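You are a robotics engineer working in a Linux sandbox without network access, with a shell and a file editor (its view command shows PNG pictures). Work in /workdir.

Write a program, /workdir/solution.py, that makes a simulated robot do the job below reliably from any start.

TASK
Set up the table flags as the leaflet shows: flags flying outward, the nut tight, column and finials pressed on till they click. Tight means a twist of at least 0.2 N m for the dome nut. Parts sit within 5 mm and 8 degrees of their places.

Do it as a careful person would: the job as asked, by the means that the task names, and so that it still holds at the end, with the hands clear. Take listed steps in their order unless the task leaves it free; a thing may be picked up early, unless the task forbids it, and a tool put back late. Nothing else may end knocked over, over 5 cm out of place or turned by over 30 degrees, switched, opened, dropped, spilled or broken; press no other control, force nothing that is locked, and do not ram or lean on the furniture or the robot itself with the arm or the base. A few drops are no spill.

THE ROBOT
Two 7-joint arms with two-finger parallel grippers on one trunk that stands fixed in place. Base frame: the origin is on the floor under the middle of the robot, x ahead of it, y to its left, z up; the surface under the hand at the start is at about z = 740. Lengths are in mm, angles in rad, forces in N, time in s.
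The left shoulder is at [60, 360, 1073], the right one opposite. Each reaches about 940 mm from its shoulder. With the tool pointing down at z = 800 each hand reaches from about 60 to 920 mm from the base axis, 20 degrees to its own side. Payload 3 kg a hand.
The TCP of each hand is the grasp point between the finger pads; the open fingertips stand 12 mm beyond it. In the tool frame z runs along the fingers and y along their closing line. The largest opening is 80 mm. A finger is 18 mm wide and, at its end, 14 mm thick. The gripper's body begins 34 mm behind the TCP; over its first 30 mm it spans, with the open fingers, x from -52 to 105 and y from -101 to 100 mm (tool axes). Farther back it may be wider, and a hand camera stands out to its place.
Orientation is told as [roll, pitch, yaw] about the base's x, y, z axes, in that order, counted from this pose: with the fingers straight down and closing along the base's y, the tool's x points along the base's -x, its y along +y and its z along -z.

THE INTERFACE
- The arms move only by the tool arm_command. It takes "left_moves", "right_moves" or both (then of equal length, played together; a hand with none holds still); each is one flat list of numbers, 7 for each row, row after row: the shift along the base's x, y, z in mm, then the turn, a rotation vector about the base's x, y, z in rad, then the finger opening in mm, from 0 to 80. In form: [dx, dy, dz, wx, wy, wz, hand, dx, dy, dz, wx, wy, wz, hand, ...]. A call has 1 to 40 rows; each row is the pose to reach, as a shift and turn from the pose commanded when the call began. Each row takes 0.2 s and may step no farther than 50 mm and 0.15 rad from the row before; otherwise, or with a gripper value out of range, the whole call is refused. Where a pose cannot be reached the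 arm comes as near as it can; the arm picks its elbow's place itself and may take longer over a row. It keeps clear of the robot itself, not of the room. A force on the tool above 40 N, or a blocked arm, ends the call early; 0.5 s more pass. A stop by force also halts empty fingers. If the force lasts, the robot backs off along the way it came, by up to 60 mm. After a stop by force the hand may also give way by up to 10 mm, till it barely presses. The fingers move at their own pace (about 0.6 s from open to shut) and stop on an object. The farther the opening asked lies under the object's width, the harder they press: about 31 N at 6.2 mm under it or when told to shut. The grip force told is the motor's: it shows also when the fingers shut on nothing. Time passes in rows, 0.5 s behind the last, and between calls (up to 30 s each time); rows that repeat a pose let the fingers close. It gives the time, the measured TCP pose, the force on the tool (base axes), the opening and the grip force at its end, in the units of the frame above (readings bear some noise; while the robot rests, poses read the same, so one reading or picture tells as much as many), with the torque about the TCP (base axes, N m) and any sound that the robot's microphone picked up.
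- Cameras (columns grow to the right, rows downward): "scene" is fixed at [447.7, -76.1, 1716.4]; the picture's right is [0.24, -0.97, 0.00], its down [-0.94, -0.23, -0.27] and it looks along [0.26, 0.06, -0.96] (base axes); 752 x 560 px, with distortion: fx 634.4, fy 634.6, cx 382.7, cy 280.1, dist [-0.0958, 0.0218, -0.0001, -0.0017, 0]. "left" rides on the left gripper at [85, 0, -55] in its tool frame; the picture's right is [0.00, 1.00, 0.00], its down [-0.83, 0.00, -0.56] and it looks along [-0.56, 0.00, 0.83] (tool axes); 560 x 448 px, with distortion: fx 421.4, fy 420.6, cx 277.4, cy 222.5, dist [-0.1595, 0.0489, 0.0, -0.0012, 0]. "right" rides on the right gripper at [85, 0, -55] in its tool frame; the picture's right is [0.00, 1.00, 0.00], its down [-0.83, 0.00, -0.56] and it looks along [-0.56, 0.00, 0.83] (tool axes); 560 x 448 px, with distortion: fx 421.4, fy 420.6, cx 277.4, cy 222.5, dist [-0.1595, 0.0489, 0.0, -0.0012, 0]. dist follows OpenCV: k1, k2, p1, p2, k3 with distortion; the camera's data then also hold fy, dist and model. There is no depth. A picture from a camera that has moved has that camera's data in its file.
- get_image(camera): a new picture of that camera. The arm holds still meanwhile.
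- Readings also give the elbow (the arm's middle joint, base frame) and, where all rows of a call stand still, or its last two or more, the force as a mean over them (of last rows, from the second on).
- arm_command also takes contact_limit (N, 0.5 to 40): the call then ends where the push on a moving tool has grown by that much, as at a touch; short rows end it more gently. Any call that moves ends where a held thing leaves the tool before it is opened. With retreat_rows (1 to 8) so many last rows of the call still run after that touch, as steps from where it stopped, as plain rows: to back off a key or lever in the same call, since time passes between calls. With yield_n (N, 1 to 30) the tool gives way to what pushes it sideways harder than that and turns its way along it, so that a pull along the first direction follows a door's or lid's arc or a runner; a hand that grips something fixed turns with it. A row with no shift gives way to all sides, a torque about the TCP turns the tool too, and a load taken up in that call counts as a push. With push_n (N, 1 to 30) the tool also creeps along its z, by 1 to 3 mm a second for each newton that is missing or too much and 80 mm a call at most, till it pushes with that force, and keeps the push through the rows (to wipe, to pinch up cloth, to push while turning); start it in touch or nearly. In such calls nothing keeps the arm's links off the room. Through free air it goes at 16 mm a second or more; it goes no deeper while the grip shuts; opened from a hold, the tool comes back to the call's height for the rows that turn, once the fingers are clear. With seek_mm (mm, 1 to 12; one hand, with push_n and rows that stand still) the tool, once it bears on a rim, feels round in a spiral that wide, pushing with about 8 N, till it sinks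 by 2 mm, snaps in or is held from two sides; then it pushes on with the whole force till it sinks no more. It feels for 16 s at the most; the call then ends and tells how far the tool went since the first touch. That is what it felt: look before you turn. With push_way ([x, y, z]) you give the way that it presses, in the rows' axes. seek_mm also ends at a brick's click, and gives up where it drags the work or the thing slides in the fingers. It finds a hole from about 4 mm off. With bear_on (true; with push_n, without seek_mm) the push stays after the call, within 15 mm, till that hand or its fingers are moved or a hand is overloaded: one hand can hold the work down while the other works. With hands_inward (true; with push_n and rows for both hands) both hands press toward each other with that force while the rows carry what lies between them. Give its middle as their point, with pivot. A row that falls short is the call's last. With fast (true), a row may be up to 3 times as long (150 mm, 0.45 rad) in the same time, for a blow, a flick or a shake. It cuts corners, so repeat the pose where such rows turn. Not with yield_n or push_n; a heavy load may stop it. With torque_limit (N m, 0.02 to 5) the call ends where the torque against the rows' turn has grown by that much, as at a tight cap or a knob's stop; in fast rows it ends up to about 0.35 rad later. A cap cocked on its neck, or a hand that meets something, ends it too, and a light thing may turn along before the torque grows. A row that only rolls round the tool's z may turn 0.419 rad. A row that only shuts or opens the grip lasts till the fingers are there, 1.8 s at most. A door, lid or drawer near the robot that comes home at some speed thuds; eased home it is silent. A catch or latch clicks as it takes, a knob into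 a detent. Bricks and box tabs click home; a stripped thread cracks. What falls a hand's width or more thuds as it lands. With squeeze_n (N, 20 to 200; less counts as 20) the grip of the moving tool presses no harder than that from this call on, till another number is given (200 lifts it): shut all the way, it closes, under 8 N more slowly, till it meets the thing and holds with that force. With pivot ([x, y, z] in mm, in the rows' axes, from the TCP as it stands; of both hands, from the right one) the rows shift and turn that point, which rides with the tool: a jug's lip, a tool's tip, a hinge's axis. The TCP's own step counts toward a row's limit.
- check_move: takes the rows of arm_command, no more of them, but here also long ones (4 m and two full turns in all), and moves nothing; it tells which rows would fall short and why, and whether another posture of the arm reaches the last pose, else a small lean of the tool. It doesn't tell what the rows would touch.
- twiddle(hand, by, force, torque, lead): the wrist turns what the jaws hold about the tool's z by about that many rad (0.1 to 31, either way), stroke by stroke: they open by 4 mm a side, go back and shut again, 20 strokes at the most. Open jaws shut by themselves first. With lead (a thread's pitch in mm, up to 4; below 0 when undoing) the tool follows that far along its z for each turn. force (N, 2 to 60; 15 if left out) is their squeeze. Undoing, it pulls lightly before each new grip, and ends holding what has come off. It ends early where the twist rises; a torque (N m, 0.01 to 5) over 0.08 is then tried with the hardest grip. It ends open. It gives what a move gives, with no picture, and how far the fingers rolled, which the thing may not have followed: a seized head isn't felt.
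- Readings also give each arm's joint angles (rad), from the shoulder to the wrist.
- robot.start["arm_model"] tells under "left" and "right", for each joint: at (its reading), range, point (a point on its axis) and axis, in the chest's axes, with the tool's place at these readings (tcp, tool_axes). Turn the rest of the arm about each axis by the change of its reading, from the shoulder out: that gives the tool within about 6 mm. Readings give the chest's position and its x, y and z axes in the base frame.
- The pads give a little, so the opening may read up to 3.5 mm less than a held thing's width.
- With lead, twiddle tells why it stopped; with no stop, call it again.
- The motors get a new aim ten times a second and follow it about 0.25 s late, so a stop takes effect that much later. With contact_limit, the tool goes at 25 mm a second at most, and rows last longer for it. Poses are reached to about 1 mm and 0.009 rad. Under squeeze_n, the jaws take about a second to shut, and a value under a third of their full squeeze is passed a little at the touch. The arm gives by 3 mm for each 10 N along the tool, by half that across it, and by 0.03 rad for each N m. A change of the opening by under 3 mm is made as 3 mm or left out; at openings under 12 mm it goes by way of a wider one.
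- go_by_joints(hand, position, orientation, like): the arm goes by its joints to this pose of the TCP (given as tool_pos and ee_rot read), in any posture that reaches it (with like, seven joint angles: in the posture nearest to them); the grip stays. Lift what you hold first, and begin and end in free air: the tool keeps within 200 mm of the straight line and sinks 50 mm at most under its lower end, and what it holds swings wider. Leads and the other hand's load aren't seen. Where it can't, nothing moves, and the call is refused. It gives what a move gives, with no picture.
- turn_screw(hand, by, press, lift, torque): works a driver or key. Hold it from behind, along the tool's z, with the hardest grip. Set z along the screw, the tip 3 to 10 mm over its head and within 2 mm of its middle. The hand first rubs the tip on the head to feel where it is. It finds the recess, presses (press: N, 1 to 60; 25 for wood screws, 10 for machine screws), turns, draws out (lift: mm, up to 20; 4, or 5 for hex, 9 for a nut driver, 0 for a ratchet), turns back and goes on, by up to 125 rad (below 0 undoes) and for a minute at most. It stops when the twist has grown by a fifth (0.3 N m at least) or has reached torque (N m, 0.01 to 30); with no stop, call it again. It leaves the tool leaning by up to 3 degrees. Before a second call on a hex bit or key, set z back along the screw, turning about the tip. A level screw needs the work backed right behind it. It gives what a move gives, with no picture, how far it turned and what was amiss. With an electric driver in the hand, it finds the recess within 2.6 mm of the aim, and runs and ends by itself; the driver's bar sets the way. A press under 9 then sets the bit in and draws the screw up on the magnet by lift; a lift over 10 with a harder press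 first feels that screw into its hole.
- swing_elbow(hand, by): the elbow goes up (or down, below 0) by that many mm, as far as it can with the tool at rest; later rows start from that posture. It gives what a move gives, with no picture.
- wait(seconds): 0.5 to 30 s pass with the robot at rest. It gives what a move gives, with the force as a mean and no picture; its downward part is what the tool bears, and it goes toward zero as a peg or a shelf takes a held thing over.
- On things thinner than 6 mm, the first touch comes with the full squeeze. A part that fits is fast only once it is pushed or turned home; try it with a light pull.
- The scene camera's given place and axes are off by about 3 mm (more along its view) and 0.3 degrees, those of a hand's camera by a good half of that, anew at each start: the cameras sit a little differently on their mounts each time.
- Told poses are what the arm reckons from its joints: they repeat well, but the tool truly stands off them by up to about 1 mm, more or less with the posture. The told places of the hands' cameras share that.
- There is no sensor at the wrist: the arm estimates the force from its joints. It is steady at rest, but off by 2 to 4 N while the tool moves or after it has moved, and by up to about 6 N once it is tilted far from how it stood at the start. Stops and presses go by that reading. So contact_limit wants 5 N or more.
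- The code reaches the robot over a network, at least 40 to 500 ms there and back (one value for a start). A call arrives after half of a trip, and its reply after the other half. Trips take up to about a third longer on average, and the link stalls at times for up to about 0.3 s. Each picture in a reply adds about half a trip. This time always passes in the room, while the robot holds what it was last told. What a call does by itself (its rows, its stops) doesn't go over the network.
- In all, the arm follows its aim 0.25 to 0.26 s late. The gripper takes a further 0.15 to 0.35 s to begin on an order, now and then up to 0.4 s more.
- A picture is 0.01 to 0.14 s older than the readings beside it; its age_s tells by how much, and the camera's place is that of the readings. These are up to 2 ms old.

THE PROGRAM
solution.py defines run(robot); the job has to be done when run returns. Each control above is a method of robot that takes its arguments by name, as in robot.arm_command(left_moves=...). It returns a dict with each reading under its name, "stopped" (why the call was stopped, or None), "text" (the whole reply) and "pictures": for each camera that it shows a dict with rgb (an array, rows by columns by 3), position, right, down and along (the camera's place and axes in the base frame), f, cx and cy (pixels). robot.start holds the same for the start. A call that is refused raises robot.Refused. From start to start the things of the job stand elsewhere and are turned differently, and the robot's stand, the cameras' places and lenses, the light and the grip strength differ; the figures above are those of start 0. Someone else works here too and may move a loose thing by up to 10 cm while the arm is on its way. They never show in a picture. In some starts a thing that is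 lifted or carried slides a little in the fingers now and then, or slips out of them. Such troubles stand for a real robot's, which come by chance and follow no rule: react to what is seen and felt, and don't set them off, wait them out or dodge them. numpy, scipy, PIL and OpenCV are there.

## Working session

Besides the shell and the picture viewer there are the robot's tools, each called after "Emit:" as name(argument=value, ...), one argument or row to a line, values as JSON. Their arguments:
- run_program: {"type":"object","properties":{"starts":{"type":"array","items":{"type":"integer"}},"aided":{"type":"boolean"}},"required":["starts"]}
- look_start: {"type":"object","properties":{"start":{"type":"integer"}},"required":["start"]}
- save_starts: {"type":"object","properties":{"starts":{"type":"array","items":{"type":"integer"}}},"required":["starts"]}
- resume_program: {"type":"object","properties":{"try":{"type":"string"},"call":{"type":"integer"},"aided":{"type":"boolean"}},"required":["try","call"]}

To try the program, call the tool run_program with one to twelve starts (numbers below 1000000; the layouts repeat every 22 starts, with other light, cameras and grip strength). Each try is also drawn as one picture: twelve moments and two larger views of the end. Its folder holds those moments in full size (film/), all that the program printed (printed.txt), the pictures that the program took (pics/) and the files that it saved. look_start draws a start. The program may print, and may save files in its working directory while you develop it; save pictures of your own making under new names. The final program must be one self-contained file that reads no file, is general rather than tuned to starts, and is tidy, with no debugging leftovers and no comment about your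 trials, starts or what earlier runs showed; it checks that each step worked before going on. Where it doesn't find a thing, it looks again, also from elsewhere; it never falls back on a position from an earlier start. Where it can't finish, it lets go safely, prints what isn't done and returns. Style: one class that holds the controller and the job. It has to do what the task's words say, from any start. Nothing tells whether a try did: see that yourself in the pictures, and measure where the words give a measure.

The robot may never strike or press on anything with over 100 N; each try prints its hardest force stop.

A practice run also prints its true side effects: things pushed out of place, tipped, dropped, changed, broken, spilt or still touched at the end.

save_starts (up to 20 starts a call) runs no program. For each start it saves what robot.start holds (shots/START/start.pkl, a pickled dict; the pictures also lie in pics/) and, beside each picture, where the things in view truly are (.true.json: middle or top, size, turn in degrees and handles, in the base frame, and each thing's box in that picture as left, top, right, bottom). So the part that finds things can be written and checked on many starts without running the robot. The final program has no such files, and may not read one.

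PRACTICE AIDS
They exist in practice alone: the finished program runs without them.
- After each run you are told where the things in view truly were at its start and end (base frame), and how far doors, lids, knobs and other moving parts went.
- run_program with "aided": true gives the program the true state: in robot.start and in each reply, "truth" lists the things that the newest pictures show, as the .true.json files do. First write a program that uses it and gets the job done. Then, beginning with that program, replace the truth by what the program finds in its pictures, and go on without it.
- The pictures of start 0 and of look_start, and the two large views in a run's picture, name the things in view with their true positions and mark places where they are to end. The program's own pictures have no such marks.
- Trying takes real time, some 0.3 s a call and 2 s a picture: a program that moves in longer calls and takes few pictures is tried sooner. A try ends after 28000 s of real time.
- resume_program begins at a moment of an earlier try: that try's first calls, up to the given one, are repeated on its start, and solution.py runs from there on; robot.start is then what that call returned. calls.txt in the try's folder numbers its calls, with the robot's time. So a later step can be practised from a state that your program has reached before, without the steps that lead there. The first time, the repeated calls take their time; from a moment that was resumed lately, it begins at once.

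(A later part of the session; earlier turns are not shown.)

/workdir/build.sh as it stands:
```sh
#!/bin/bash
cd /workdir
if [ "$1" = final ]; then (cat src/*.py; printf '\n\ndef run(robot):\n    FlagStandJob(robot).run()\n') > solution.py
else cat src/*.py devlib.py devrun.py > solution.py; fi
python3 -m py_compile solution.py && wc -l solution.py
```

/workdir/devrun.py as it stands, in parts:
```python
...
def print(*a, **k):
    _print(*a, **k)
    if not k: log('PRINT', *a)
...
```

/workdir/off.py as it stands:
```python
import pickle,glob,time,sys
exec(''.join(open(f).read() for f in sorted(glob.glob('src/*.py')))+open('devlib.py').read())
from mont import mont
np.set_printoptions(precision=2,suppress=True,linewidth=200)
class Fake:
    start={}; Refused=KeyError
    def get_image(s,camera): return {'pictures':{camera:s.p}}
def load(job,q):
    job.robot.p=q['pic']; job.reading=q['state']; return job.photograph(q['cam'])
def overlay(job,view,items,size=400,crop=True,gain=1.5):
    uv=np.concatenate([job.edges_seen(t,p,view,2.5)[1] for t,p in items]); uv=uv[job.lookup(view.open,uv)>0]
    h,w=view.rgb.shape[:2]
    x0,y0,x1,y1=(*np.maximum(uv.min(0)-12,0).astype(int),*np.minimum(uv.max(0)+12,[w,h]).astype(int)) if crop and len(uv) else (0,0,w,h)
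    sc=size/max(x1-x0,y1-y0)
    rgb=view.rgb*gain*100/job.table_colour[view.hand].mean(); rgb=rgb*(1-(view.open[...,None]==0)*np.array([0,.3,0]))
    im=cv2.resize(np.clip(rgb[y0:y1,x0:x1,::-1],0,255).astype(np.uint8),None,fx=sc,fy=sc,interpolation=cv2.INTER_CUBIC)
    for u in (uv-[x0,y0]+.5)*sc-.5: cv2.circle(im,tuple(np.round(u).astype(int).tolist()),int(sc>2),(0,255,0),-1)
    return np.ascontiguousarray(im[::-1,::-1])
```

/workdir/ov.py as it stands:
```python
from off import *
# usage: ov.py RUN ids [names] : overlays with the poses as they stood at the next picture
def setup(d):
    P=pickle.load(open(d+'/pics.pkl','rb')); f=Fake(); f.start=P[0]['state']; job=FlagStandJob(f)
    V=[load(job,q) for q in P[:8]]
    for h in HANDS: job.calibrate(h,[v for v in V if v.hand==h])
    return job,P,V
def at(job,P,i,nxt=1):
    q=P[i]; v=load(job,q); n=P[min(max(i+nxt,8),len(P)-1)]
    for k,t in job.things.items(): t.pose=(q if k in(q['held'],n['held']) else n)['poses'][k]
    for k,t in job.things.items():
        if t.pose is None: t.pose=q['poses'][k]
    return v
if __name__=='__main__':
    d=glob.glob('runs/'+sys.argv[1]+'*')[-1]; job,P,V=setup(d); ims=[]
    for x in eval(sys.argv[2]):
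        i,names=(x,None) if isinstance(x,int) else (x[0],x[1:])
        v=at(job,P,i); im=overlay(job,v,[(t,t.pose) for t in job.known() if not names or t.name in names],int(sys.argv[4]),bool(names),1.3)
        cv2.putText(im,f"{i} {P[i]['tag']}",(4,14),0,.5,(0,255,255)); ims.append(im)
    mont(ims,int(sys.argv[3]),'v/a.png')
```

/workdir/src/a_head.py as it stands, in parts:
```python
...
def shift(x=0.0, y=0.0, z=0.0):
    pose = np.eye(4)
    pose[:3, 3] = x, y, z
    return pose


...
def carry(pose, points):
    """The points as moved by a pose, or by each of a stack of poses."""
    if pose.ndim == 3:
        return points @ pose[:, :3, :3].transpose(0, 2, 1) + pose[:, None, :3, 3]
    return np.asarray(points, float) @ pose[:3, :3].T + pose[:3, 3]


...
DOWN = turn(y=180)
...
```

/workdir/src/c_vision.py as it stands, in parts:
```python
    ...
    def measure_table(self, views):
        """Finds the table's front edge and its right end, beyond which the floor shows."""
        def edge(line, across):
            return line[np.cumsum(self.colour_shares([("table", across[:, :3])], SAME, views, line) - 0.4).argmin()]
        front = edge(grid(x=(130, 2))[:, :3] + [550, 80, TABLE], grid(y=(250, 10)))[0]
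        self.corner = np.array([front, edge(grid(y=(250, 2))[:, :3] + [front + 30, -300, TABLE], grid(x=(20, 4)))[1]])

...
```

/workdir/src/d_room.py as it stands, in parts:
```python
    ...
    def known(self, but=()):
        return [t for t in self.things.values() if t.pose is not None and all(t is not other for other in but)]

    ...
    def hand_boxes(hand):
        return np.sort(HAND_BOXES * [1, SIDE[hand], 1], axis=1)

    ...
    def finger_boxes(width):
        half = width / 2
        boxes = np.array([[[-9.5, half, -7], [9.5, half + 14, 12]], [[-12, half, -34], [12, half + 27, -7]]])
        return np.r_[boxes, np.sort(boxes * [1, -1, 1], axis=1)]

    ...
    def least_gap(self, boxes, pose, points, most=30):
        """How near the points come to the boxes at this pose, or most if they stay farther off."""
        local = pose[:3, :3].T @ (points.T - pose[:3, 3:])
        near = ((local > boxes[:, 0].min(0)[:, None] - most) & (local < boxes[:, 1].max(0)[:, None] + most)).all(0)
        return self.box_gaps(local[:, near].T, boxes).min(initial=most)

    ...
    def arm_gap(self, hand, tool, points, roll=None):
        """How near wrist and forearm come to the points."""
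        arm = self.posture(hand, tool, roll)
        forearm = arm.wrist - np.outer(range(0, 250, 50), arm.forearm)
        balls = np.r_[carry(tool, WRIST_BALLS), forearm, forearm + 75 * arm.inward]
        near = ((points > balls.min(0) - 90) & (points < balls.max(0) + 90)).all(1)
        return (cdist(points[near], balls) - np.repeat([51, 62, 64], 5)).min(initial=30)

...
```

```bash
cd /workdir && ls runs/047_start227 && sed -n 498,512p runs/047_start227/calls.txt | cut -c1-260; cat runs/047_start227/printed.txt | head -20; cat src/f_look.py
```

```text
calls.txt
film
film.png
pics
printed.txt
solution.py
498 1186.7 s get_image
499 1192.5 s arm_command
500 1198.0 s arm_command
501 1198.2 s get_image
502 1200.9 s arm_command
503 1201.1 s get_image
504 1206.8 s arm_command
505 1212.0 s arm_command
506 1213.2 s go_by_joints
507 1214.4 s go_by_joints
508 1215.6 s go_by_joints
509 1216.6 s go_by_joints
510 1218.9 s arm_command
511 1219.2 s get_image
512 1222.1 s arm_command
the sign slipped out of the fingers
the hand touched something on its way to the sign
the hand touched something on its way to the sign
the hand touched something on its way to the sign
the hand touched something on its way to the sign
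the hand touched something on its way to the sign
Not done: the sign is not fitted

    # ------------------------------------------------------------------ keeping track

    def riders(self, thing):
        """The thing and all that stands on it."""
        return [thing] + [rider for t in self.known() if t.on is thing for rider in self.riders(t)]

    def move_to(self, thing, pose):
        """Notes a new pose of a thing, and so of all that stands on it."""
        if thing.pose is not None:
            for rider in self.riders(thing)[1:]:
                rider.pose = pose @ inv(thing.pose) @ rider.pose
        thing.pose = pose

    def lose(self, thing, how):
        """Notes that a thing has to be looked for anew, and returns the mishap."""
        if self.holding(thing):
            self.held[self.holding(thing)] = thing.grip = None
        thing.lost_at, thing.moves = thing.pose, 0
        if thing.kind != "base":
            thing.pose, thing.on, thing.fitted = None, None, False
        return Mishap(f"the {thing.name} {how}")

    def seat(self, thing):
        """The part that a thing is put on, and its pose there."""
        hand, base = thing.name.split()[0], self.things["base"]
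        if thing.kind == "pole":
            yoke = self.things["yoke"]
            flip = 180 * (yoke.pose[:3, 0] @ base.pose[:3, 0] * SIDE[hand] > 0)
            return yoke, yoke.pose @ turn(z=flip) @ POLE_SEAT
        if thing.kind in ("flag", "finial"):
            pole = self.things[hand + " pole"]
            outward = heading(-SIDE[hand] * base.pose[:3, 0] @ pole.pose[:3, :3])
            return pole, pole.pose @ turn(z=outward) @ shift(z=COLLAR_TOP if thing.kind == "flag" else POLE_SHOULDER)
        return base, base.pose @ BASE_SEATS[thing.kind]

    def storage(self, thing):
        """The pose of a pole, a flag or the sign in the holder that it comes in."""
        hand = "left" if thing.kind == "sign" else thing.name.split()[0]
        places = {"pole": HOLDER_SOCKET[hand], "flag": HOLDER_PIN[hand], "sign": HOLDER_SLOT}
        return self.things[hand + " holder"].pose @ places[thing.kind]

    def due(self):
        """The part that is to be fitted next, or None."""
        return next((self.things[name] for name in STEPS if not self.things[name].fitted), None)

    def settle(self, thing, views, pose):
        """The score and the corrected pose of a thing that should be about there."""
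        if thing.kind == "pole" and pose[2, 2] > 0.9:
            frame, near, freedom = pose @ shift(z=15), grid(rx=(4, 0.2), ry=(4, 0.2)), (0.7, 0.7, 0.001, 3, 3, 0.001)
        elif thing.kind == "flag" and pose[2, 2] > 0.9:
            frame, near, freedom = pose, grid(x=(4, 1), y=(4, 1), rz=(20, 1)), ON_TABLE
        else:
            frame, freedom = shift(*carry(pose, thing.middle)), ON_TABLE
            swing = 0 if thing.period == 1 and pose[2, 2] > 0.9 else min(8, 200 / thing.radius)
            near = grid(x=(5, 0.7), y=(5, 0.7), rz=(swing, swing / 4 or 1))
        start = self.best_nearby(thing, pose, views, frame, near)[1] @ inv(pose)
        parts = [(thing, start @ pose)] + [(t, start @ pose @ inv(thing.pose) @ t.pose) for t in self.known()
                                           if t.on is thing and t.kind in ("column", "yoke")]
        pose = self.fit(parts, views, start @ frame, freedom) @ start @ pose
        return self.judge(thing, pose, views), pose

    def accept(self, thing, score, pose):
        """Notes the pose of a thing if its score is good enough, and tells whether it is."""
        thing.score = score
        if score > thing.enough:
            self.move_to(thing, pose)
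            if self.holding(thing):
                thing.grip = inv(self.tool[self.holding(thing)]) @ pose
        return score > thing.enough

    def refresh(self, thing, views):
        """Corrects the pose of a thing, and tells whether the views show it."""
        return self.accept(thing, *self.settle(thing, views, thing.pose))

    def refit_grip(self, hand, thing, views):
        """Measures how the held thing sits in the fingers, and tells whether it has slid."""
        tool, grasp = self.tool[hand], inv(thing.taken)
        views = [altered(view, tool=tool, pose=tool @ self.mount[hand]) for view in views]
        firm = tool @ thing.taken
        frame = firm @ shift(*carry(grasp, [0, 0, 5.5])) @ turn(z=heading(grasp[:, 1]) - 90)
        swivel = 8 if thing.kind == "flag" else 0.01
        sag = np.clip(carry(inv(frame) @ firm, thing.middle)[0], -16, 16)
        sunk = frame @ shift(z=-8) @ turn(y=sag) @ inv(frame) @ firm
        score, slid = self.hunt(thing, sunk, views, frame, (0.8, 0.1, 10, 0.2, 10 + abs(sag) / 2, swivel), 3)
        firm = self.best_nearby(thing, firm, views, frame, grid(rz=(swivel, 0.3)))[1]
        firm = self.fit([(thing, firm)], views, frame, (0.3, 0.2, 0.3, 0.5, 0.5, 0.3)) @ firm
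        thing.score = self.judge(thing, firm, views)
        has_slid = score > thing.score + 0.1
        thing.grip = inv(tool) @ (slid if has_slid else firm)
        if has_slid:
            thing.taken, thing.score = thing.grip, score
        self.set_tool(hand, tool)
        return has_slid

    def sweep(self):
        """Views of the whole table from both hands, each time from somewhat different places."""
        views = []
        nearer, aside = ((0, 0), (40, -60), (0, 70))[self.sweeps % 3]
        self.sweeps += 1
        for hand in HANDS:
            taken = []
            for x, y, lean, yaw in SURVEY:
                place = shift(x + np.sign(lean) * nearer, (y + aside) * SIDE[hand], 1090)
                self.travel(hand, place @ turn(y=lean) @ turn(z=yaw) @ DOWN)
                self.set_fingers(hand, 80)
                taken.append(self.photograph(hand))
            if hand not in self.table_colour:
                self.calibrate(hand, taken)
            views += taken
        return views

    def level_camera(self, hand, views):
        """Finds the camera's tilt about the pads from how its views disagree about the base and the holders."""
        def landing(view, mount, point):
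            """Where a point seen in the view comes to lie, at its height, with another mount."""
            eye = view.tool @ mount
            ray = carry(eye @ inv(view.pose), point) - eye[:3, 3]
            return (eye[:3, 3] + ray * (point[2] - eye[2, 3]) / ray[2])[:2]

        views, axes = [view for view in views if view.hand == hand], MOUNT[:3, :2]
        mounts = [self.mount[hand]] + [turn(*axis) @ self.mount[hand] for axis in axes.T]
        rows = [np.c_[np.zeros(2), np.eye(2)]]
        for thing in (self.things[name] for name in ("base", "left holder", "right holder")):
            found = [(view, *self.settle(thing, [view], thing.pose))
                     for view in self.facing(thing, thing.pose, views, 0.6)]
            places = np.array([[landing(view, mount, carry(pose, [0, 0, 14])) for mount in mounts]
                               for view, score, pose in found if score > 0.4])
            if len(places):
                rows += [place.T for place in places - places.mean(0)]
        rows = np.concatenate(rows)
        tilt = np.linalg.lstsq(rows[:, 1:] - rows[:, :1], -rows[:, 0], rcond=None)[0]
        self.mount[hand] = turn(*axes @ tilt) @ self.mount[hand]
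        for view in views:
            view.pose = view.tool @ self.mount[hand]

    def views_of(self, point, distance, but=()):
        """Up to two views of a point, each from another side, by the hand that holds something if there is one."""
        options, views = [], []
        for hand in [hand for hand in HANDS if self.held[hand]] or HANDS:
            load = self.held[hand]
            points = self.obstacles([load])
            for yaw, lean, farther in product(range(0, 360, 30), (-15, 0, 15, 30), (0, 60, 120)):
                tool = turn(z=yaw) @ turn(y=lean) @ DOWN
                tool = shift(*point - carry(tool @ MOUNT, (distance + farther) * np.array([0, -0.12, 1]))) @ tool
                cost = self.strain(hand, tool) + abs(lean) / 20 + farther / 15
                cost += max(0, 50 - self.inland(tool[:3, 3])) / 5 if load else 0
                view = Record(hand=hand, tool=tool, pose=tool @ MOUNT)
                if cost < np.inf and self.clearance(hand, tool, 80, points, load and (load.boxes, load.grip)) > 15 \
                        and self.in_sight(view, point[None], [load, *but])[0]:
                    options.append((cost, hand, yaw, tool))
        while options and len(views) < 2:
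            _, hand, yaw, tool = min(options, key=first)
            self.travel(hand, tool)
            if not self.held[hand]:
                self.set_fingers(hand, 80)
            views.append(self.photograph(hand))
            options = [option for option in options if option[1] == hand and abs(wrap(option[2] - yaw)) >= 90]
        return views

    def locate(self, thing, views):
        """Finds a thing anywhere in the views, standing as it came, and tells whether it did."""
        hand = thing.name.split()[0]
        guesses, found = [] if thing.pose is None else [thing.pose], []
        if thing.kind in ("pole", "sign"):
            guesses.append(self.storage(thing))
        elif thing.kind == "leaflet":
            found = self.search(thing, views, around=shift(1200) @ turn(z=-90), reach=500, swing=35)
        elif thing.kind == "flag":
            found = self.search(thing, views, shift(z=12))
        elif thing.kind != "holder":
            found = self.search(thing, views)
        elif thing.pose is None:
            pin = self.things[hand + " flag"].pose
            guesses.append(self.best_nearby(thing, pin @ inv(HOLDER_PIN[hand]), views, pin, grid(rz=(30, 1)))[1])
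        else:
            found = self.search(thing, views, around=thing.pose, reach=130, swing=30)
        return self.accept(thing, *best_of(found + [self.settle(thing, views, pose) for pose in guesses]))

    def find_again(self, thing, views):
        """Finds a lost part, on its seat or wherever and however it lies, and tells whether it did."""
        seated = self.settle(thing, views, self.seat(thing)[1]) if thing is self.due() else (0, None)
        found = self.search_fallen(thing, views, around=thing.lost_at, reach=200)
        if thing.kind in ("pole", "flag", "sign"):
            found.append(self.settle(thing, views, self.storage(thing)))
        if best_of(found + [seated])[0] < 1.5 * thing.enough:
            found += self.search_fallen(thing, views)
        score, pose = best_of(found)
        if seated[0] > max(score, 1.5 * thing.enough):
            thing.on, thing.fitted = self.seat(thing)[0], thing.kind not in CLICKING
            return self.accept(thing, seated[0], seated[1] @ shift(z=0 if thing.fitted else 2))
        if pose is not None and (pose[2, 2] < 0.99 or thing.kind in TIP_SPOTS):
            thing.pose = pose
            close = self.views_of(carry(pose, thing.middle), 120 + thing.radius, [thing])
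            thing.pose, views = None, close if len(close) > 1 else views + close
            found = self.search_fallen(thing, views, LEANS if thing.kind in TIP_SPOTS else (), [pose],
                                       around=pose @ shift(*thing.middle), reach=thing.radius)
            score, pose = best_of(found)
        if score and thing.kind == "nut":
            pose = self.tell_tilt(thing, pose, views)
        if score and thing.period == 1:
            pose = pose @ turn(z=heading(pose[2]))
        return self.accept(thing, 1.3 * score, pose)

    def tell_tilt(self, nut, pose, views):
        """The pose of a fallen nut that is about there. Its outline is nearly a ball's, so its hole counts extra."""
        def scores(guess, seen, moves=SAME[None]):
            from_below = [view for view in seen if carry(inv(guess), view.pose[:3, 3])[2] < -30]
            return self.edge_scores(nut, guess, seen, moves) * (1 + self.edge_scores(hole, guess, from_below, moves))

        hole, centre = altered(nut, solids=nut.solids[2:3]), shift(*carry(pose, 7 * UP))
        coarse, shifts = [self.shrunk(view, 3) for view in views], motion(grid(x=(4, 1), y=(4, 1), z=(6, 1)))
        rough, found = [], [((1.12 if pose[2, 2] > 0.99 else 1) * scores(pose, views)[0], pose)]
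        for roll in range(0, 181, 18):
            for yaw in np.linspace(0, 360, int(30 * np.sin(np.radians(roll))) + 1, endpoint=False):
                guess = centre @ turn(z=yaw) @ turn(x=roll) @ shift(z=-7)
                lowest = carry(guess, nut.points)[:, 2].min() + shifts[:, 2, 3]
                near = scores(guess, coarse, shifts) * (lowest > TABLE - 3)
                rough.append((near.max(), shifts[near.argmax()] @ guess))
        for _, guess in sorted(rough, key=first, reverse=True)[:16]:
            guess = self.fit([(nut, guess)], views, centre, (2, 2, 2, 8, 8, 8)) @ guess
            found.append((scores(guess, views)[0] * self.has_room(nut, shift(z=1) @ guess), guess))
        return best_of(found)[1]

    def narrowing(self, pole, pose, views):
        """How much the upper end of a pole at this pose looks unlike the shaft next to it, as only its tip does."""
        changes = [0.85]  # halfway between those of tip and foot
        for view in views:
            patch = carry(turn(z=heading(carry(inv(pose), view.pose[:3, 3]))), grid(y=(2.8, 0.4), z=(3, 1))[:, :3])
            points = carry(pose @ shift(z=POLE_SHOULDER), np.r_[patch + 5 * UP, patch - 7 * UP])
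            pixels = self.project(view, points)
            if self.lookup(view.open, pixels).all() and self.in_sight(view, points, [pole]).all():
                end, shaft = np.split(self.lookup(view.tones, pixels), 2)
                changes.append(norm(end - shaft, axis=1).mean())
        return np.mean(changes)

    def tell_ends(self, pole):
        """Looks closely at both ends of a fallen pole, and notes which of them is its tip."""
        poses = pole.pose, pole.pose @ END_FOR_END["pole"]
        views = [view for pose in poses for view in self.views_of(carry(pose, POLE_SHOULDER * UP), 180, [pole])]
        pole.pose = max(poses, key=lambda pose: self.narrowing(pole, pose, views))

    def refresh_stand(self, views):
        """Corrects the poses of the fitted parts, from the bottom up."""
        for thing in (self.things[name] for name in STEPS):
            if thing.fitted:
                thing.pose = self.seat(thing)[1]
                if thing.kind not in ("column", "nut"):
                    self.refresh(thing, views)

    def look_at_stand(self):
        """Looks at the base from close by, and corrects its pose and those of the parts on it."""
        base = self.things["base"]
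        top = max(carry(t.pose, t.points)[:, 2].max() for t in self.riders(base)) - TABLE
        views = self.views_of(carry(base.pose, 0.45 * top * UP), 200 + 0.5 * top, self.riders(base))
        if not self.locate(base, views):
            raise self.lose(base, "is not to be seen")
        self.refresh_stand(views)

    def locate_all(self, kinds, views):
        """Locates the loose things of these kinds; parts that have gone are noted as lost."""
        for kind, thing in product(kinds, self.things.values()):
            if thing.kind != kind or thing.fitted or (kind in RESTS and thing.lost_at is not None):
                continue
            was_known = kind in RESTS and thing.pose is not None
            if was_known and self.refresh(thing, views) and thing.score > 1.6 * thing.enough:
                continue
            if was_known:
                self.lose(thing, "is not where it was")
            elif not self.locate(thing, views) and (thing.pose is None or kind == "base"):
                raise Mishap(f"the {thing.name} is not to be seen")

    def survey(self):
        """Looks over the table and finds everything."""
        views = self.sweep()
        if self.site is None:
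            self.measure_table(views)
            self.locate_all(("leaflet", "base", "flag", "holder"), views)
            for hand in HANDS:
                self.level_camera(hand, views)
        self.locate_all(("leaflet", "base"), views)
        self.refresh_stand(views)
        self.locate_all(("holder", "flag", "pole", "sign", "yoke", "finial", "nut", "column"), views)
        for thing in self.things.values():
            if thing.pose is not None or self.find_again(thing, views):
                thing.lost_at = None
```

```bash
cd /workdir && cat > solution.py <<'E'
import numpy as np
def run(robot):
    def show(r,h):
        print(h,r[h+'_tool_pos'],r[h+'_ee_rot'],r[h+'_force'],r[h+'_moment'],r[h+'_width'],r['stopped'])
    r=robot.start
    for h in('left','right'): show(r,h)
    h='left' if r['left_tool_pos'][2]<r['right_tool_pos'][2] else 'right'
    q=robot.get_image(camera=h)
    print([t for t in q['truth'] if 'sign' in t['name'] or 'holder' in t['name']])
    r=robot.arm_command(**{h+'_moves':[0,0,0.5,0,0,0,0]*2}); show(r,h)
    r=robot.arm_command(**{h+'_moves':[0,0,10,0,0,0,0,0,0,20,0,0,0,0,0,0,30,0,0,0,0]}); show(r,h)
    robot.get_image(camera=h)
E
```

```text
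(no output)
```

Emit:
resume_program(
  try="047_start227",
  call=504,
  aided=true,
)

```text
start 227: the program ran to its end; ended at 1210 s after 4 calls; force stops 0; side effects: none; picture: runs/049_start227/film.png
truly, at the start (base frame, mm): flag stand base middle [727.0, 16.0, 756.0], turned -90.0 degrees; two socket yoke middle [587.0, 58.0, 760.0], turned -30.0 degrees; flag pole middle [769.0, 209.0, 847.0], turned -97.0 degrees; blue flag middle [721.0, 267.0, 789.0], turned 83.0 degrees; flag pole middle [823.0, -144.0, 847.0], turned -73.0 degrees; red flag middle [785.0, -205.0, 789.0], turned -73.0 degrees; welcome sign middle [674.0, 268.0, 770.0], turned -97.0 degrees; square column middle [669.0, 379.0, 773.0], turned 56.0 degrees; dome nut middle [825.0, 45.0, 750.0], turned 99.0 degrees; spear finial middle [584.0, 151.0, 755.0], turned 6.0 degrees; spear finial middle [634.0, -254.0, 755.0], turned -140.0 degrees; flag holder middle [788.0, -199.0, 763.0], turned -73.0 degrees; flag holder middle [725.0, 262.0, 763.0], turned -97.0 degrees
truly, at the end (base frame, mm): flag stand base middle [712.0, 11.0, 756.0], turned -93.0 degrees; two socket yoke middle [725.0, 11.0, 824.0], turned -93.0 degrees; flag pole middle [728.0, 76.0, 902.0], turned -108.0 degrees; blue flag middle [731.0, 139.0, 930.0], turned 87.0 degrees; flag pole middle [721.0, -55.0, 902.0], turned -93.0 degrees; red flag middle [719.0, -117.0, 930.0], turned -92.0 degrees; welcome sign middle [702.0, 265.0, 760.0], turned -101.0 degrees; square column middle [724.0, 11.0, 791.0], turned -3.0 degrees; dome nut middle [724.0, 11.0, 825.0], turned 166.0 degrees; spear finial middle [729.0, 98.0, 998.0], turned -43.0 degrees; spear finial middle [721.0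, -77.0, 998.0], turned -68.0 degrees; flag holder middle [725.0, 262.0, 763.0], turned -97.0 degrees; grooved post middle [775.0, 581.0, 834.0], turned -90.0 degrees
left [584.2, 314.4, 1089.8] [0.247, 0.004, -1.571] [0.6, -0.5, 0.3] [-0.03, -0.25, -0.02] 79.8 None
right [379.6, -361.3, 1091.2] [-0.005, 0.0, -0.006] [1.7, 1.6, -0.5] [-0.07, 0.03, 0.03] 80.0 None
[{'name': 'welcome sign', 'centre': [702.0, 265.0, 760.0], 'size': [80.0, 6.0, 36.0], 'yaw': -101.0, 'tilt': 105, 'foot_top_z': [752.0, 767.0]}, {'name': 'flag holder', 'centre': [725.0, 262.0, 763.0], 'size': [150.0, 140.0, 47.0], 'yaw': -97.0, 'tilt': 0, 'foot_top_z': [740.0, 787.0]}]
left [584.3, 314.4, 1089.9] [0.247, 0.004, -1.571] [0.6, -0.4, 0.2] [-0.02, -0.27, -0.02] 0.0 None
left [584.3, 313.7, 1120.2] [0.247, 0.004, -1.571] [-2.3, -3.5, 0.0] [0.32, -0.33, 0.19] 0.0 None
```

```bash
cd /workdir && ls runs/047_start227/pics/*.png | sed 's/.*\///; s/.png//' | awk -F_ '$1>=490 && $1<=590' | tr '\n' ' '; echo; sed -n 470,560p runs/047_start227/calls.txt | awk '{printf "%s:%s:%s ", $1,$2,substr($4,1,3)}'
```

```text
496_left 498_left 502_left 504_left 509_left 511_left 514_left 516_left 525_right 527_right 531_right 533_right 542_left 544_left 549_left 551_left 554_left 556_left 564_right 566_right 570_right 572_right 581_left 583_left 590_left 
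470:1095.7:go_ 471:1096.9:go_ 472:1097.9:go_ 473:1100.0:arm 474:1100.2:get 475:1103.0:arm 476:1103.2:get 477:1109.1:arm 478:1114.6:arm 479:1114.8:get 480:1117.5:arm 481:1117.7:get 482:1153.0:arm 483:1158.4:arm 484:1159.6:go_ 485:1160.8:go_ 486:1161.9:go_ 487:1163.4:arm 488:1169.1:arm 489:1169.4:get 490:1171.8:arm 491:1172.0:get 492:1174.5:arm 493:1176.2:arm 494:1181.7:arm 495:1183.4:arm 496:1183.6:get 497:1186.5:arm 498:1186.7:get 499:1192.5:arm 500:1198.0:arm 501:1198.2:get 502:1200.9:arm 503:1201.1:get 504:1206.8:arm 505:1212.0:arm 506:1213.2:go_ 507:1214.4:go_ 508:1215.6:go_ 509:1216.6:go_ 510:1218.9:arm 511:1219.2:get 512:1222.1:arm 513:1222.3:get 514:1228.1:arm 515:1233.7:arm 516:1233.9:get 517:1236.6:arm 518:1236.8:get 519:1272.2:arm 520:1277.5:arm 521:1278.7:go_ 522:1280.0:go_ 523:1281.1:go_ 524:1282.6:arm 525:1288.2:arm 526:1289.6:arm 527:1289.8:get 528:1291.3:arm 529:1291.5:get 530:1294.1:arm 531:1295.6:arm 532:1297.8:arm 533:1302.9:arm 534:1304.6:arm 535:1304.8:get 536:1307.7:arm 537:1307.9:get 538:1313.8:arm 539:1319.3:arm 540:1319.5:get 541:1322.2:arm 542:1322.4:get 543:1328.0:arm 544:1333.4:arm 545:1334.6:go_ 546:1335.8:go_ 547:1336.9:go_ 548:1339.4:arm 549:1339.6:get 550:1342.5:arm 551:1342.7:get 552:1348.6:arm 553:1354.1:arm 554:1354.2:get 555:1356.9:arm 556:1357.1:get 557:1392.5:arm 558:1397.9:arm 559:1399.0:go_ 560:1400.2:go_ 
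```

Emit:
resume_program(
  try="047_start227",
  call=492,
  aided=true,
)

```text
start 227: the program ran to its end; ended at 1178 s after 4 calls; force stops 0; side effects: none; picture: runs/050_start227/film.png
truly, at the start (base frame, mm): flag stand base middle [727.0, 16.0, 756.0], turned -90.0 degrees; two socket yoke middle [587.0, 58.0, 760.0], turned -30.0 degrees; flag pole middle [769.0, 209.0, 847.0], turned -97.0 degrees; blue flag middle [721.0, 267.0, 789.0], turned 83.0 degrees; flag pole middle [823.0, -144.0, 847.0], turned -73.0 degrees; red flag middle [785.0, -205.0, 789.0], turned -73.0 degrees; welcome sign middle [674.0, 268.0, 770.0], turned -97.0 degrees; square column middle [669.0, 379.0, 773.0], turned 56.0 degrees; dome nut middle [825.0, 45.0, 750.0], turned 99.0 degrees; spear finial middle [584.0, 151.0, 755.0], turned 6.0 degrees; spear finial middle [634.0, -254.0, 755.0], turned -140.0 degrees; flag holder middle [788.0, -199.0, 763.0], turned -73.0 degrees; flag holder middle [725.0, 262.0, 763.0], turned -97.0 degrees
truly, at the end (base frame, mm): flag stand base middle [712.0, 11.0, 756.0], turned -93.0 degrees; two socket yoke middle [725.0, 11.0, 824.0], turned -93.0 degrees; flag pole middle [728.0, 76.0, 902.0], turned -108.0 degrees; blue flag middle [731.0, 139.0, 930.0], turned 87.0 degrees; flag pole middle [721.0, -55.0, 902.0], turned -93.0 degrees; red flag middle [719.0, -117.0, 930.0], turned -92.0 degrees; welcome sign middle [702.0, 265.0, 760.0], turned -101.0 degrees; square column middle [724.0, 11.0, 791.0], turned -3.0 degrees; dome nut middle [724.0, 11.0, 825.0], turned 166.0 degrees; spear finial middle [729.0, 98.0, 998.0], turned -43.0 degrees; spear finial middle [721.0, -77.0, 998.0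], turned -68.0 degrees; flag holder middle [725.0, 262.0, 763.0], turned -97.0 degrees; grooved post middle [775.0, 581.0, 834.0], turned -90.0 degrees; thumb nut middle [655.0, 580.0, 748.0], turned 180.0 degrees; peg holder middle [775.0, 615.0, 760.0], turned -90.0 degrees; leaflet middle [1004.0, 134.0, 873.0], turned -94.0 degrees
left [715.1, 301.3, 776.0] [0.297, 0.334, 1.47] [-0.5, 1.0, -0.9] [0.1, -0.34, 0.1] 45.6 stopped in row 5 (left hand): the force on the tool changed by as much as was asked; the commanded pose now lies on the row's line, as far along as the tool got
right [379.5, -361.4, 1091.2] [-0.005, 0.0, -0.006] [0.2, 0.8, 0.7] [-0.12, 0.13, 0.02] 80.0 stopped in row 5 (left hand): the force on the tool changed by as much as was asked; the commanded pose now lies on the row's line, as far along as the tool got
[{'name': 'welcome sign', 'centre': [702.0, 265.0, 759.0], 'size': [80.0, 6.0, 36.0], 'yaw': -101.0, 'tilt': 105, 'foot_top_z': [752.0, 767.0]}, {'name': 'flag holder', 'centre': [725.0, 262.0, 763.0], 'size': [150.0, 140.0, 47.0], 'yaw': -97.0, 'tilt': 0, 'foot_top_z': [740.0, 787.0]}, {'name': 'peg holder', 'centre': [775.0, 615.0, 760.0], 'size': [110.0, 60.0, 41.0], 'yaw': -90.0, 'tilt': 0, 'foot_top_z': [740.0, 781.0]}]
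left [714.2, 302.0, 776.2] [0.295, 0.335, 1.468] [-0.6, -0.8, -0.1] [0.25, -0.53, 0.08] 0.0 None
left [715.0, 301.8, 806.3] [0.293, 0.335, 1.468] [1.6, -0.7, -0.1] [0.2, -0.16, -0.01] 0.0 None
```

```bash
cd /workdir && ./build.sh && ls runs/050_start227/pics && cat > z4.py <<'E'
from ov import *
import json
job,P,V=setup('runs/048_start227')
for k,p in pickle.load(open('z3.pkl','rb')).items(): job.things[k].pose=p
job.measure_table(V)
S=job.things['sign']; H=job.things['left holder']
tool=shift(715.1,301.3,776.0); tool[:3,:3]=Rotation.from_euler('xyz',[0.297,0.334,1.47]).as_matrix(); tool=tool@DOWN
if __name__=='__main__':
    print('sign mid',carry(S.pose,S.middle))
    print('tool in sign',inv(S.pose)@tool); print('tool in holder',inv(H.pose)@tool)
    for t in job.known():
        pts=carry(t.pose,t.points); print(t.name,round(job.least_gap(job.finger_boxes(45.6),tool,pts),1),round(job.least_gap(job.hand_boxes('left'),tool,pts),1),round(job.arm_gap('left',tool,pts),1))
    print(carry(inv(H.pose)@tool,[[x,y,12] for x in(-9,9) for y in(-36,-23,23,36)]))
    ims=[cv2.imread(f) for f in sorted(glob.glob('runs/050_start227/pics/*left.png'))]+[cv2.imread('runs/047_start227/pics/504_left.png')]
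    cv2.imwrite('v/a.png',np.hstack(ims[-3:]))
E
python3 z4.py
```

```text
2199 solution.py
547_left.json
547_left.png
550_left.json
550_left.png
sign mid [701.98 264.91 757.67]
tool in sign [[-0.94  0.   -0.34 38.24]
 [ 0.34 -0.   -0.94 19.24]
 [-0.01 -1.    0.   18.43]
 [ 0.    0.    0.    1.  ]]
tool in holder [[  0.94  -0.08   0.32 -37.69]
 [  0.02  -0.96  -0.29 -14.07]
 [  0.33   0.28  -0.9   36.  ]
 [  0.     0.     0.     1.  ]]
base 30.0 30.0 30.0
column 30.0 30.0 30.0
yoke 30.0 30.0 30.0
nut 30.0 30.0 30.0
sign 5.1 30.0 30.0
leaflet 30.0 30.0 30.0
left finial 30.0 30.0 30.0
left pole 30.0 30.0 30.0
left flag 30.0 23.2 30.0
left holder 2.7 25.0 30.0
right finial 30.0 30.0 30.0
right pole 30.0 30.0 30.0
right flag 30.0 30.0 30.0
right holder 30.0 30.0 30.0
[[-39.59  16.81  12.26]
 [-40.59   4.36  15.85]
 [-44.13 -39.7   28.57]
 [-45.13 -52.16  32.16]
 [-22.59  17.15  18.16]
 [-23.59   4.7   21.75]
 [-27.13 -39.37  34.47]
 [-28.13 -51.82  38.06]]
```

View /workdir/v/a.png

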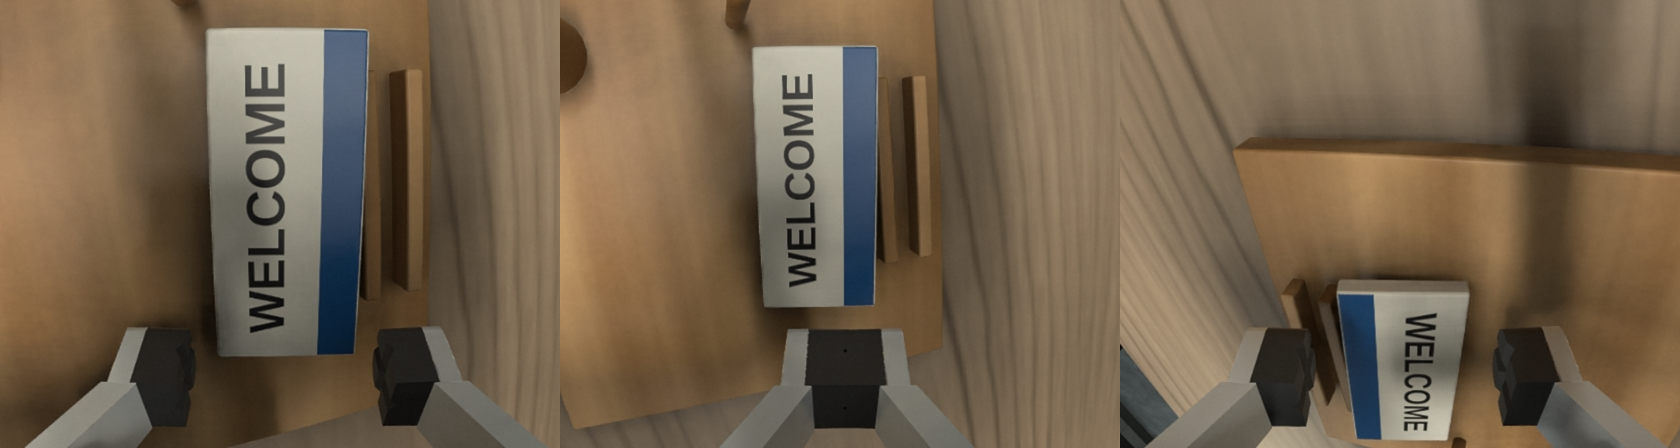

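```bash
cd /workdir && sed -n '/def has_room/,$p' src/c_vision.py; cat dry5.py; cat xdrop.py
```

```text
    def has_room(self, thing, pose):
        """Whether a thing could be at this pose without running through the table or other things."""
        points = carry(pose, thing.points[::5])
        return points[:, 2].min() > TABLE - 3 and all((self.gaps_to(other, points) < 0.5).mean() < 0.25
                                                      for other in self.known(but=[thing]) if other.kind != "leaflet")

    def search_fallen(self, thing, views, leans=(), guesses=(), **limits):
        """The best scores and poses of a thing that may stand, lie or lean on the table or on other things."""
        rough, found = [(1, pose) for pose in guesses], []
        for (roll, pitch), lift in product([*RESTS[thing.kind], *leans], (0, 12, 18)):
            rest = turn(x=roll) @ turn(z=pitch * np.sign(roll))
            rest = shift(z=lift - carry(rest, thing.points)[:, 2].min()) @ rest
            rough += [hit for hit in self.scan(thing, views, rest, **limits)[:9] if self.has_room(thing, hit[1])][:3]
        for _, pose in sorted(rough, key=first, reverse=True)[:12]:
            pose = self.fit([(thing, pose)], views, shift(*pose[:3, 3]), ON_TABLE) @ pose
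            found.append((self.judge(thing, pose, views), pose))
        reach, times = ((8, 8, 12, 20, 20, 8), 3) if thing.kind in ("flag", "sign") else ((3, 3, 6, 15, 15, 6), 1)
        for _, pose in sorted(found, key=first, reverse=True)[:3]:
            score, pose = self.hunt(thing, pose, views, shift(*carry(pose, thing.middle)), reach, times, 4)
            found.append((0.88 * score * self.has_room(thing, pose), pose))
        score, pose = best_of(found)
        if score > 0 and abs(pose[2, 2]) < 0.7:
            twin = pose @ END_FOR_END[thing.kind]
            found.append((score + self.judge(thing, twin, views) - self.judge(thing, pose, views), twin))
        return found
from dry4 import *
# full recovery of drop cases
def one7(k):
    J.clear(); job,t=case(k); off.print=lambda *a:job.out.append('!!'+' '.join(map(str,a))); job.tight=job.things['nut'].fitted; t.taken=SAME; t0=time.process_time(); mr=job.move_stand
    def make_room(plan):
        th=t
        b=job.things['base']; p=b.pose; ride=carry(th.pose,th.points)[:,2].min()>755; job.w=26; mr(plan); m=inv(p)@b.pose; job.out.append(f'ROOM{m[:2,3].round()}{heading(m[:,0]):.0f}')
        if ride: th.pose=b.pose@inv(p)@th.pose
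    job.move_stand=make_room; ok=False
    try:
        job.survey()
        for _ in range(40):
            if job.advance(): ok=True; break
    except Exception as e: job.out.append('FAIL '+(str(e) if isinstance(e,Mishap) else " ".join(traceback.format_exc().split())[-250:]))
    return ok,f"{k} {t.name} {time.process_time()-t0:.0f}s g{job.gap:.0f} "+' '.join(x.split('g-')[0].split('@')[0] for x in job.out if x[0] in 'RF!' or t.kind[:3] in x)[:300]
if __name__=='__main__':
    H=pickle.load(open('v/hard.pkl','rb'))
    for ok,r in Pool(2).imap(one7,eval(sys.argv[1])): print('ok ' if ok else 'BAD',r,flush=True)

# experiment: let go of chosen parts on the way
_send = Dev.send
def dropping(self, hand, poses, **o):
    t = self.held[hand]
    if not hasattr(self, 'drops'):
        self.rng = np.random.default_rng(int(self.robot.start['left_tool_pos'][0] * 10) + SEED); k = self.rng.permutation(KINDS)[:COUNT]
        self.drops = {(self.rng.choice(HANDS) + ' ' + n if n in ('pole', 'flag', 'finial') else n): self.rng.uniform(0, 1) ** 2 * 250 + 25 for n in k}; self.gone = Counter(); log('DROPS', self.drops)
    if t and t.name in self.drops and not o and len(poses) > 2:
        last = self.tool[hand]
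        for i, p in enumerate(poses):
            self.gone[t.name] += norm((p - last)[:3, 3]); last = p
            if self.gone[t.name] > self.drops[t.name]:
                del self.drops[t.name]; _send(self, hand, poses[:i + 1]); log('DROP', t.name, carry(t.pose, t.middle))
                self.robot.arm_command(**{hand + '_moves': [0] * 6 + [min(80, self.reading[hand + '_width'] + 20)]})
                return _send(self, hand, [self.tool[hand]] * 3)
    return _send(self, hand, poses, **o)
Dev.send = dropping
```

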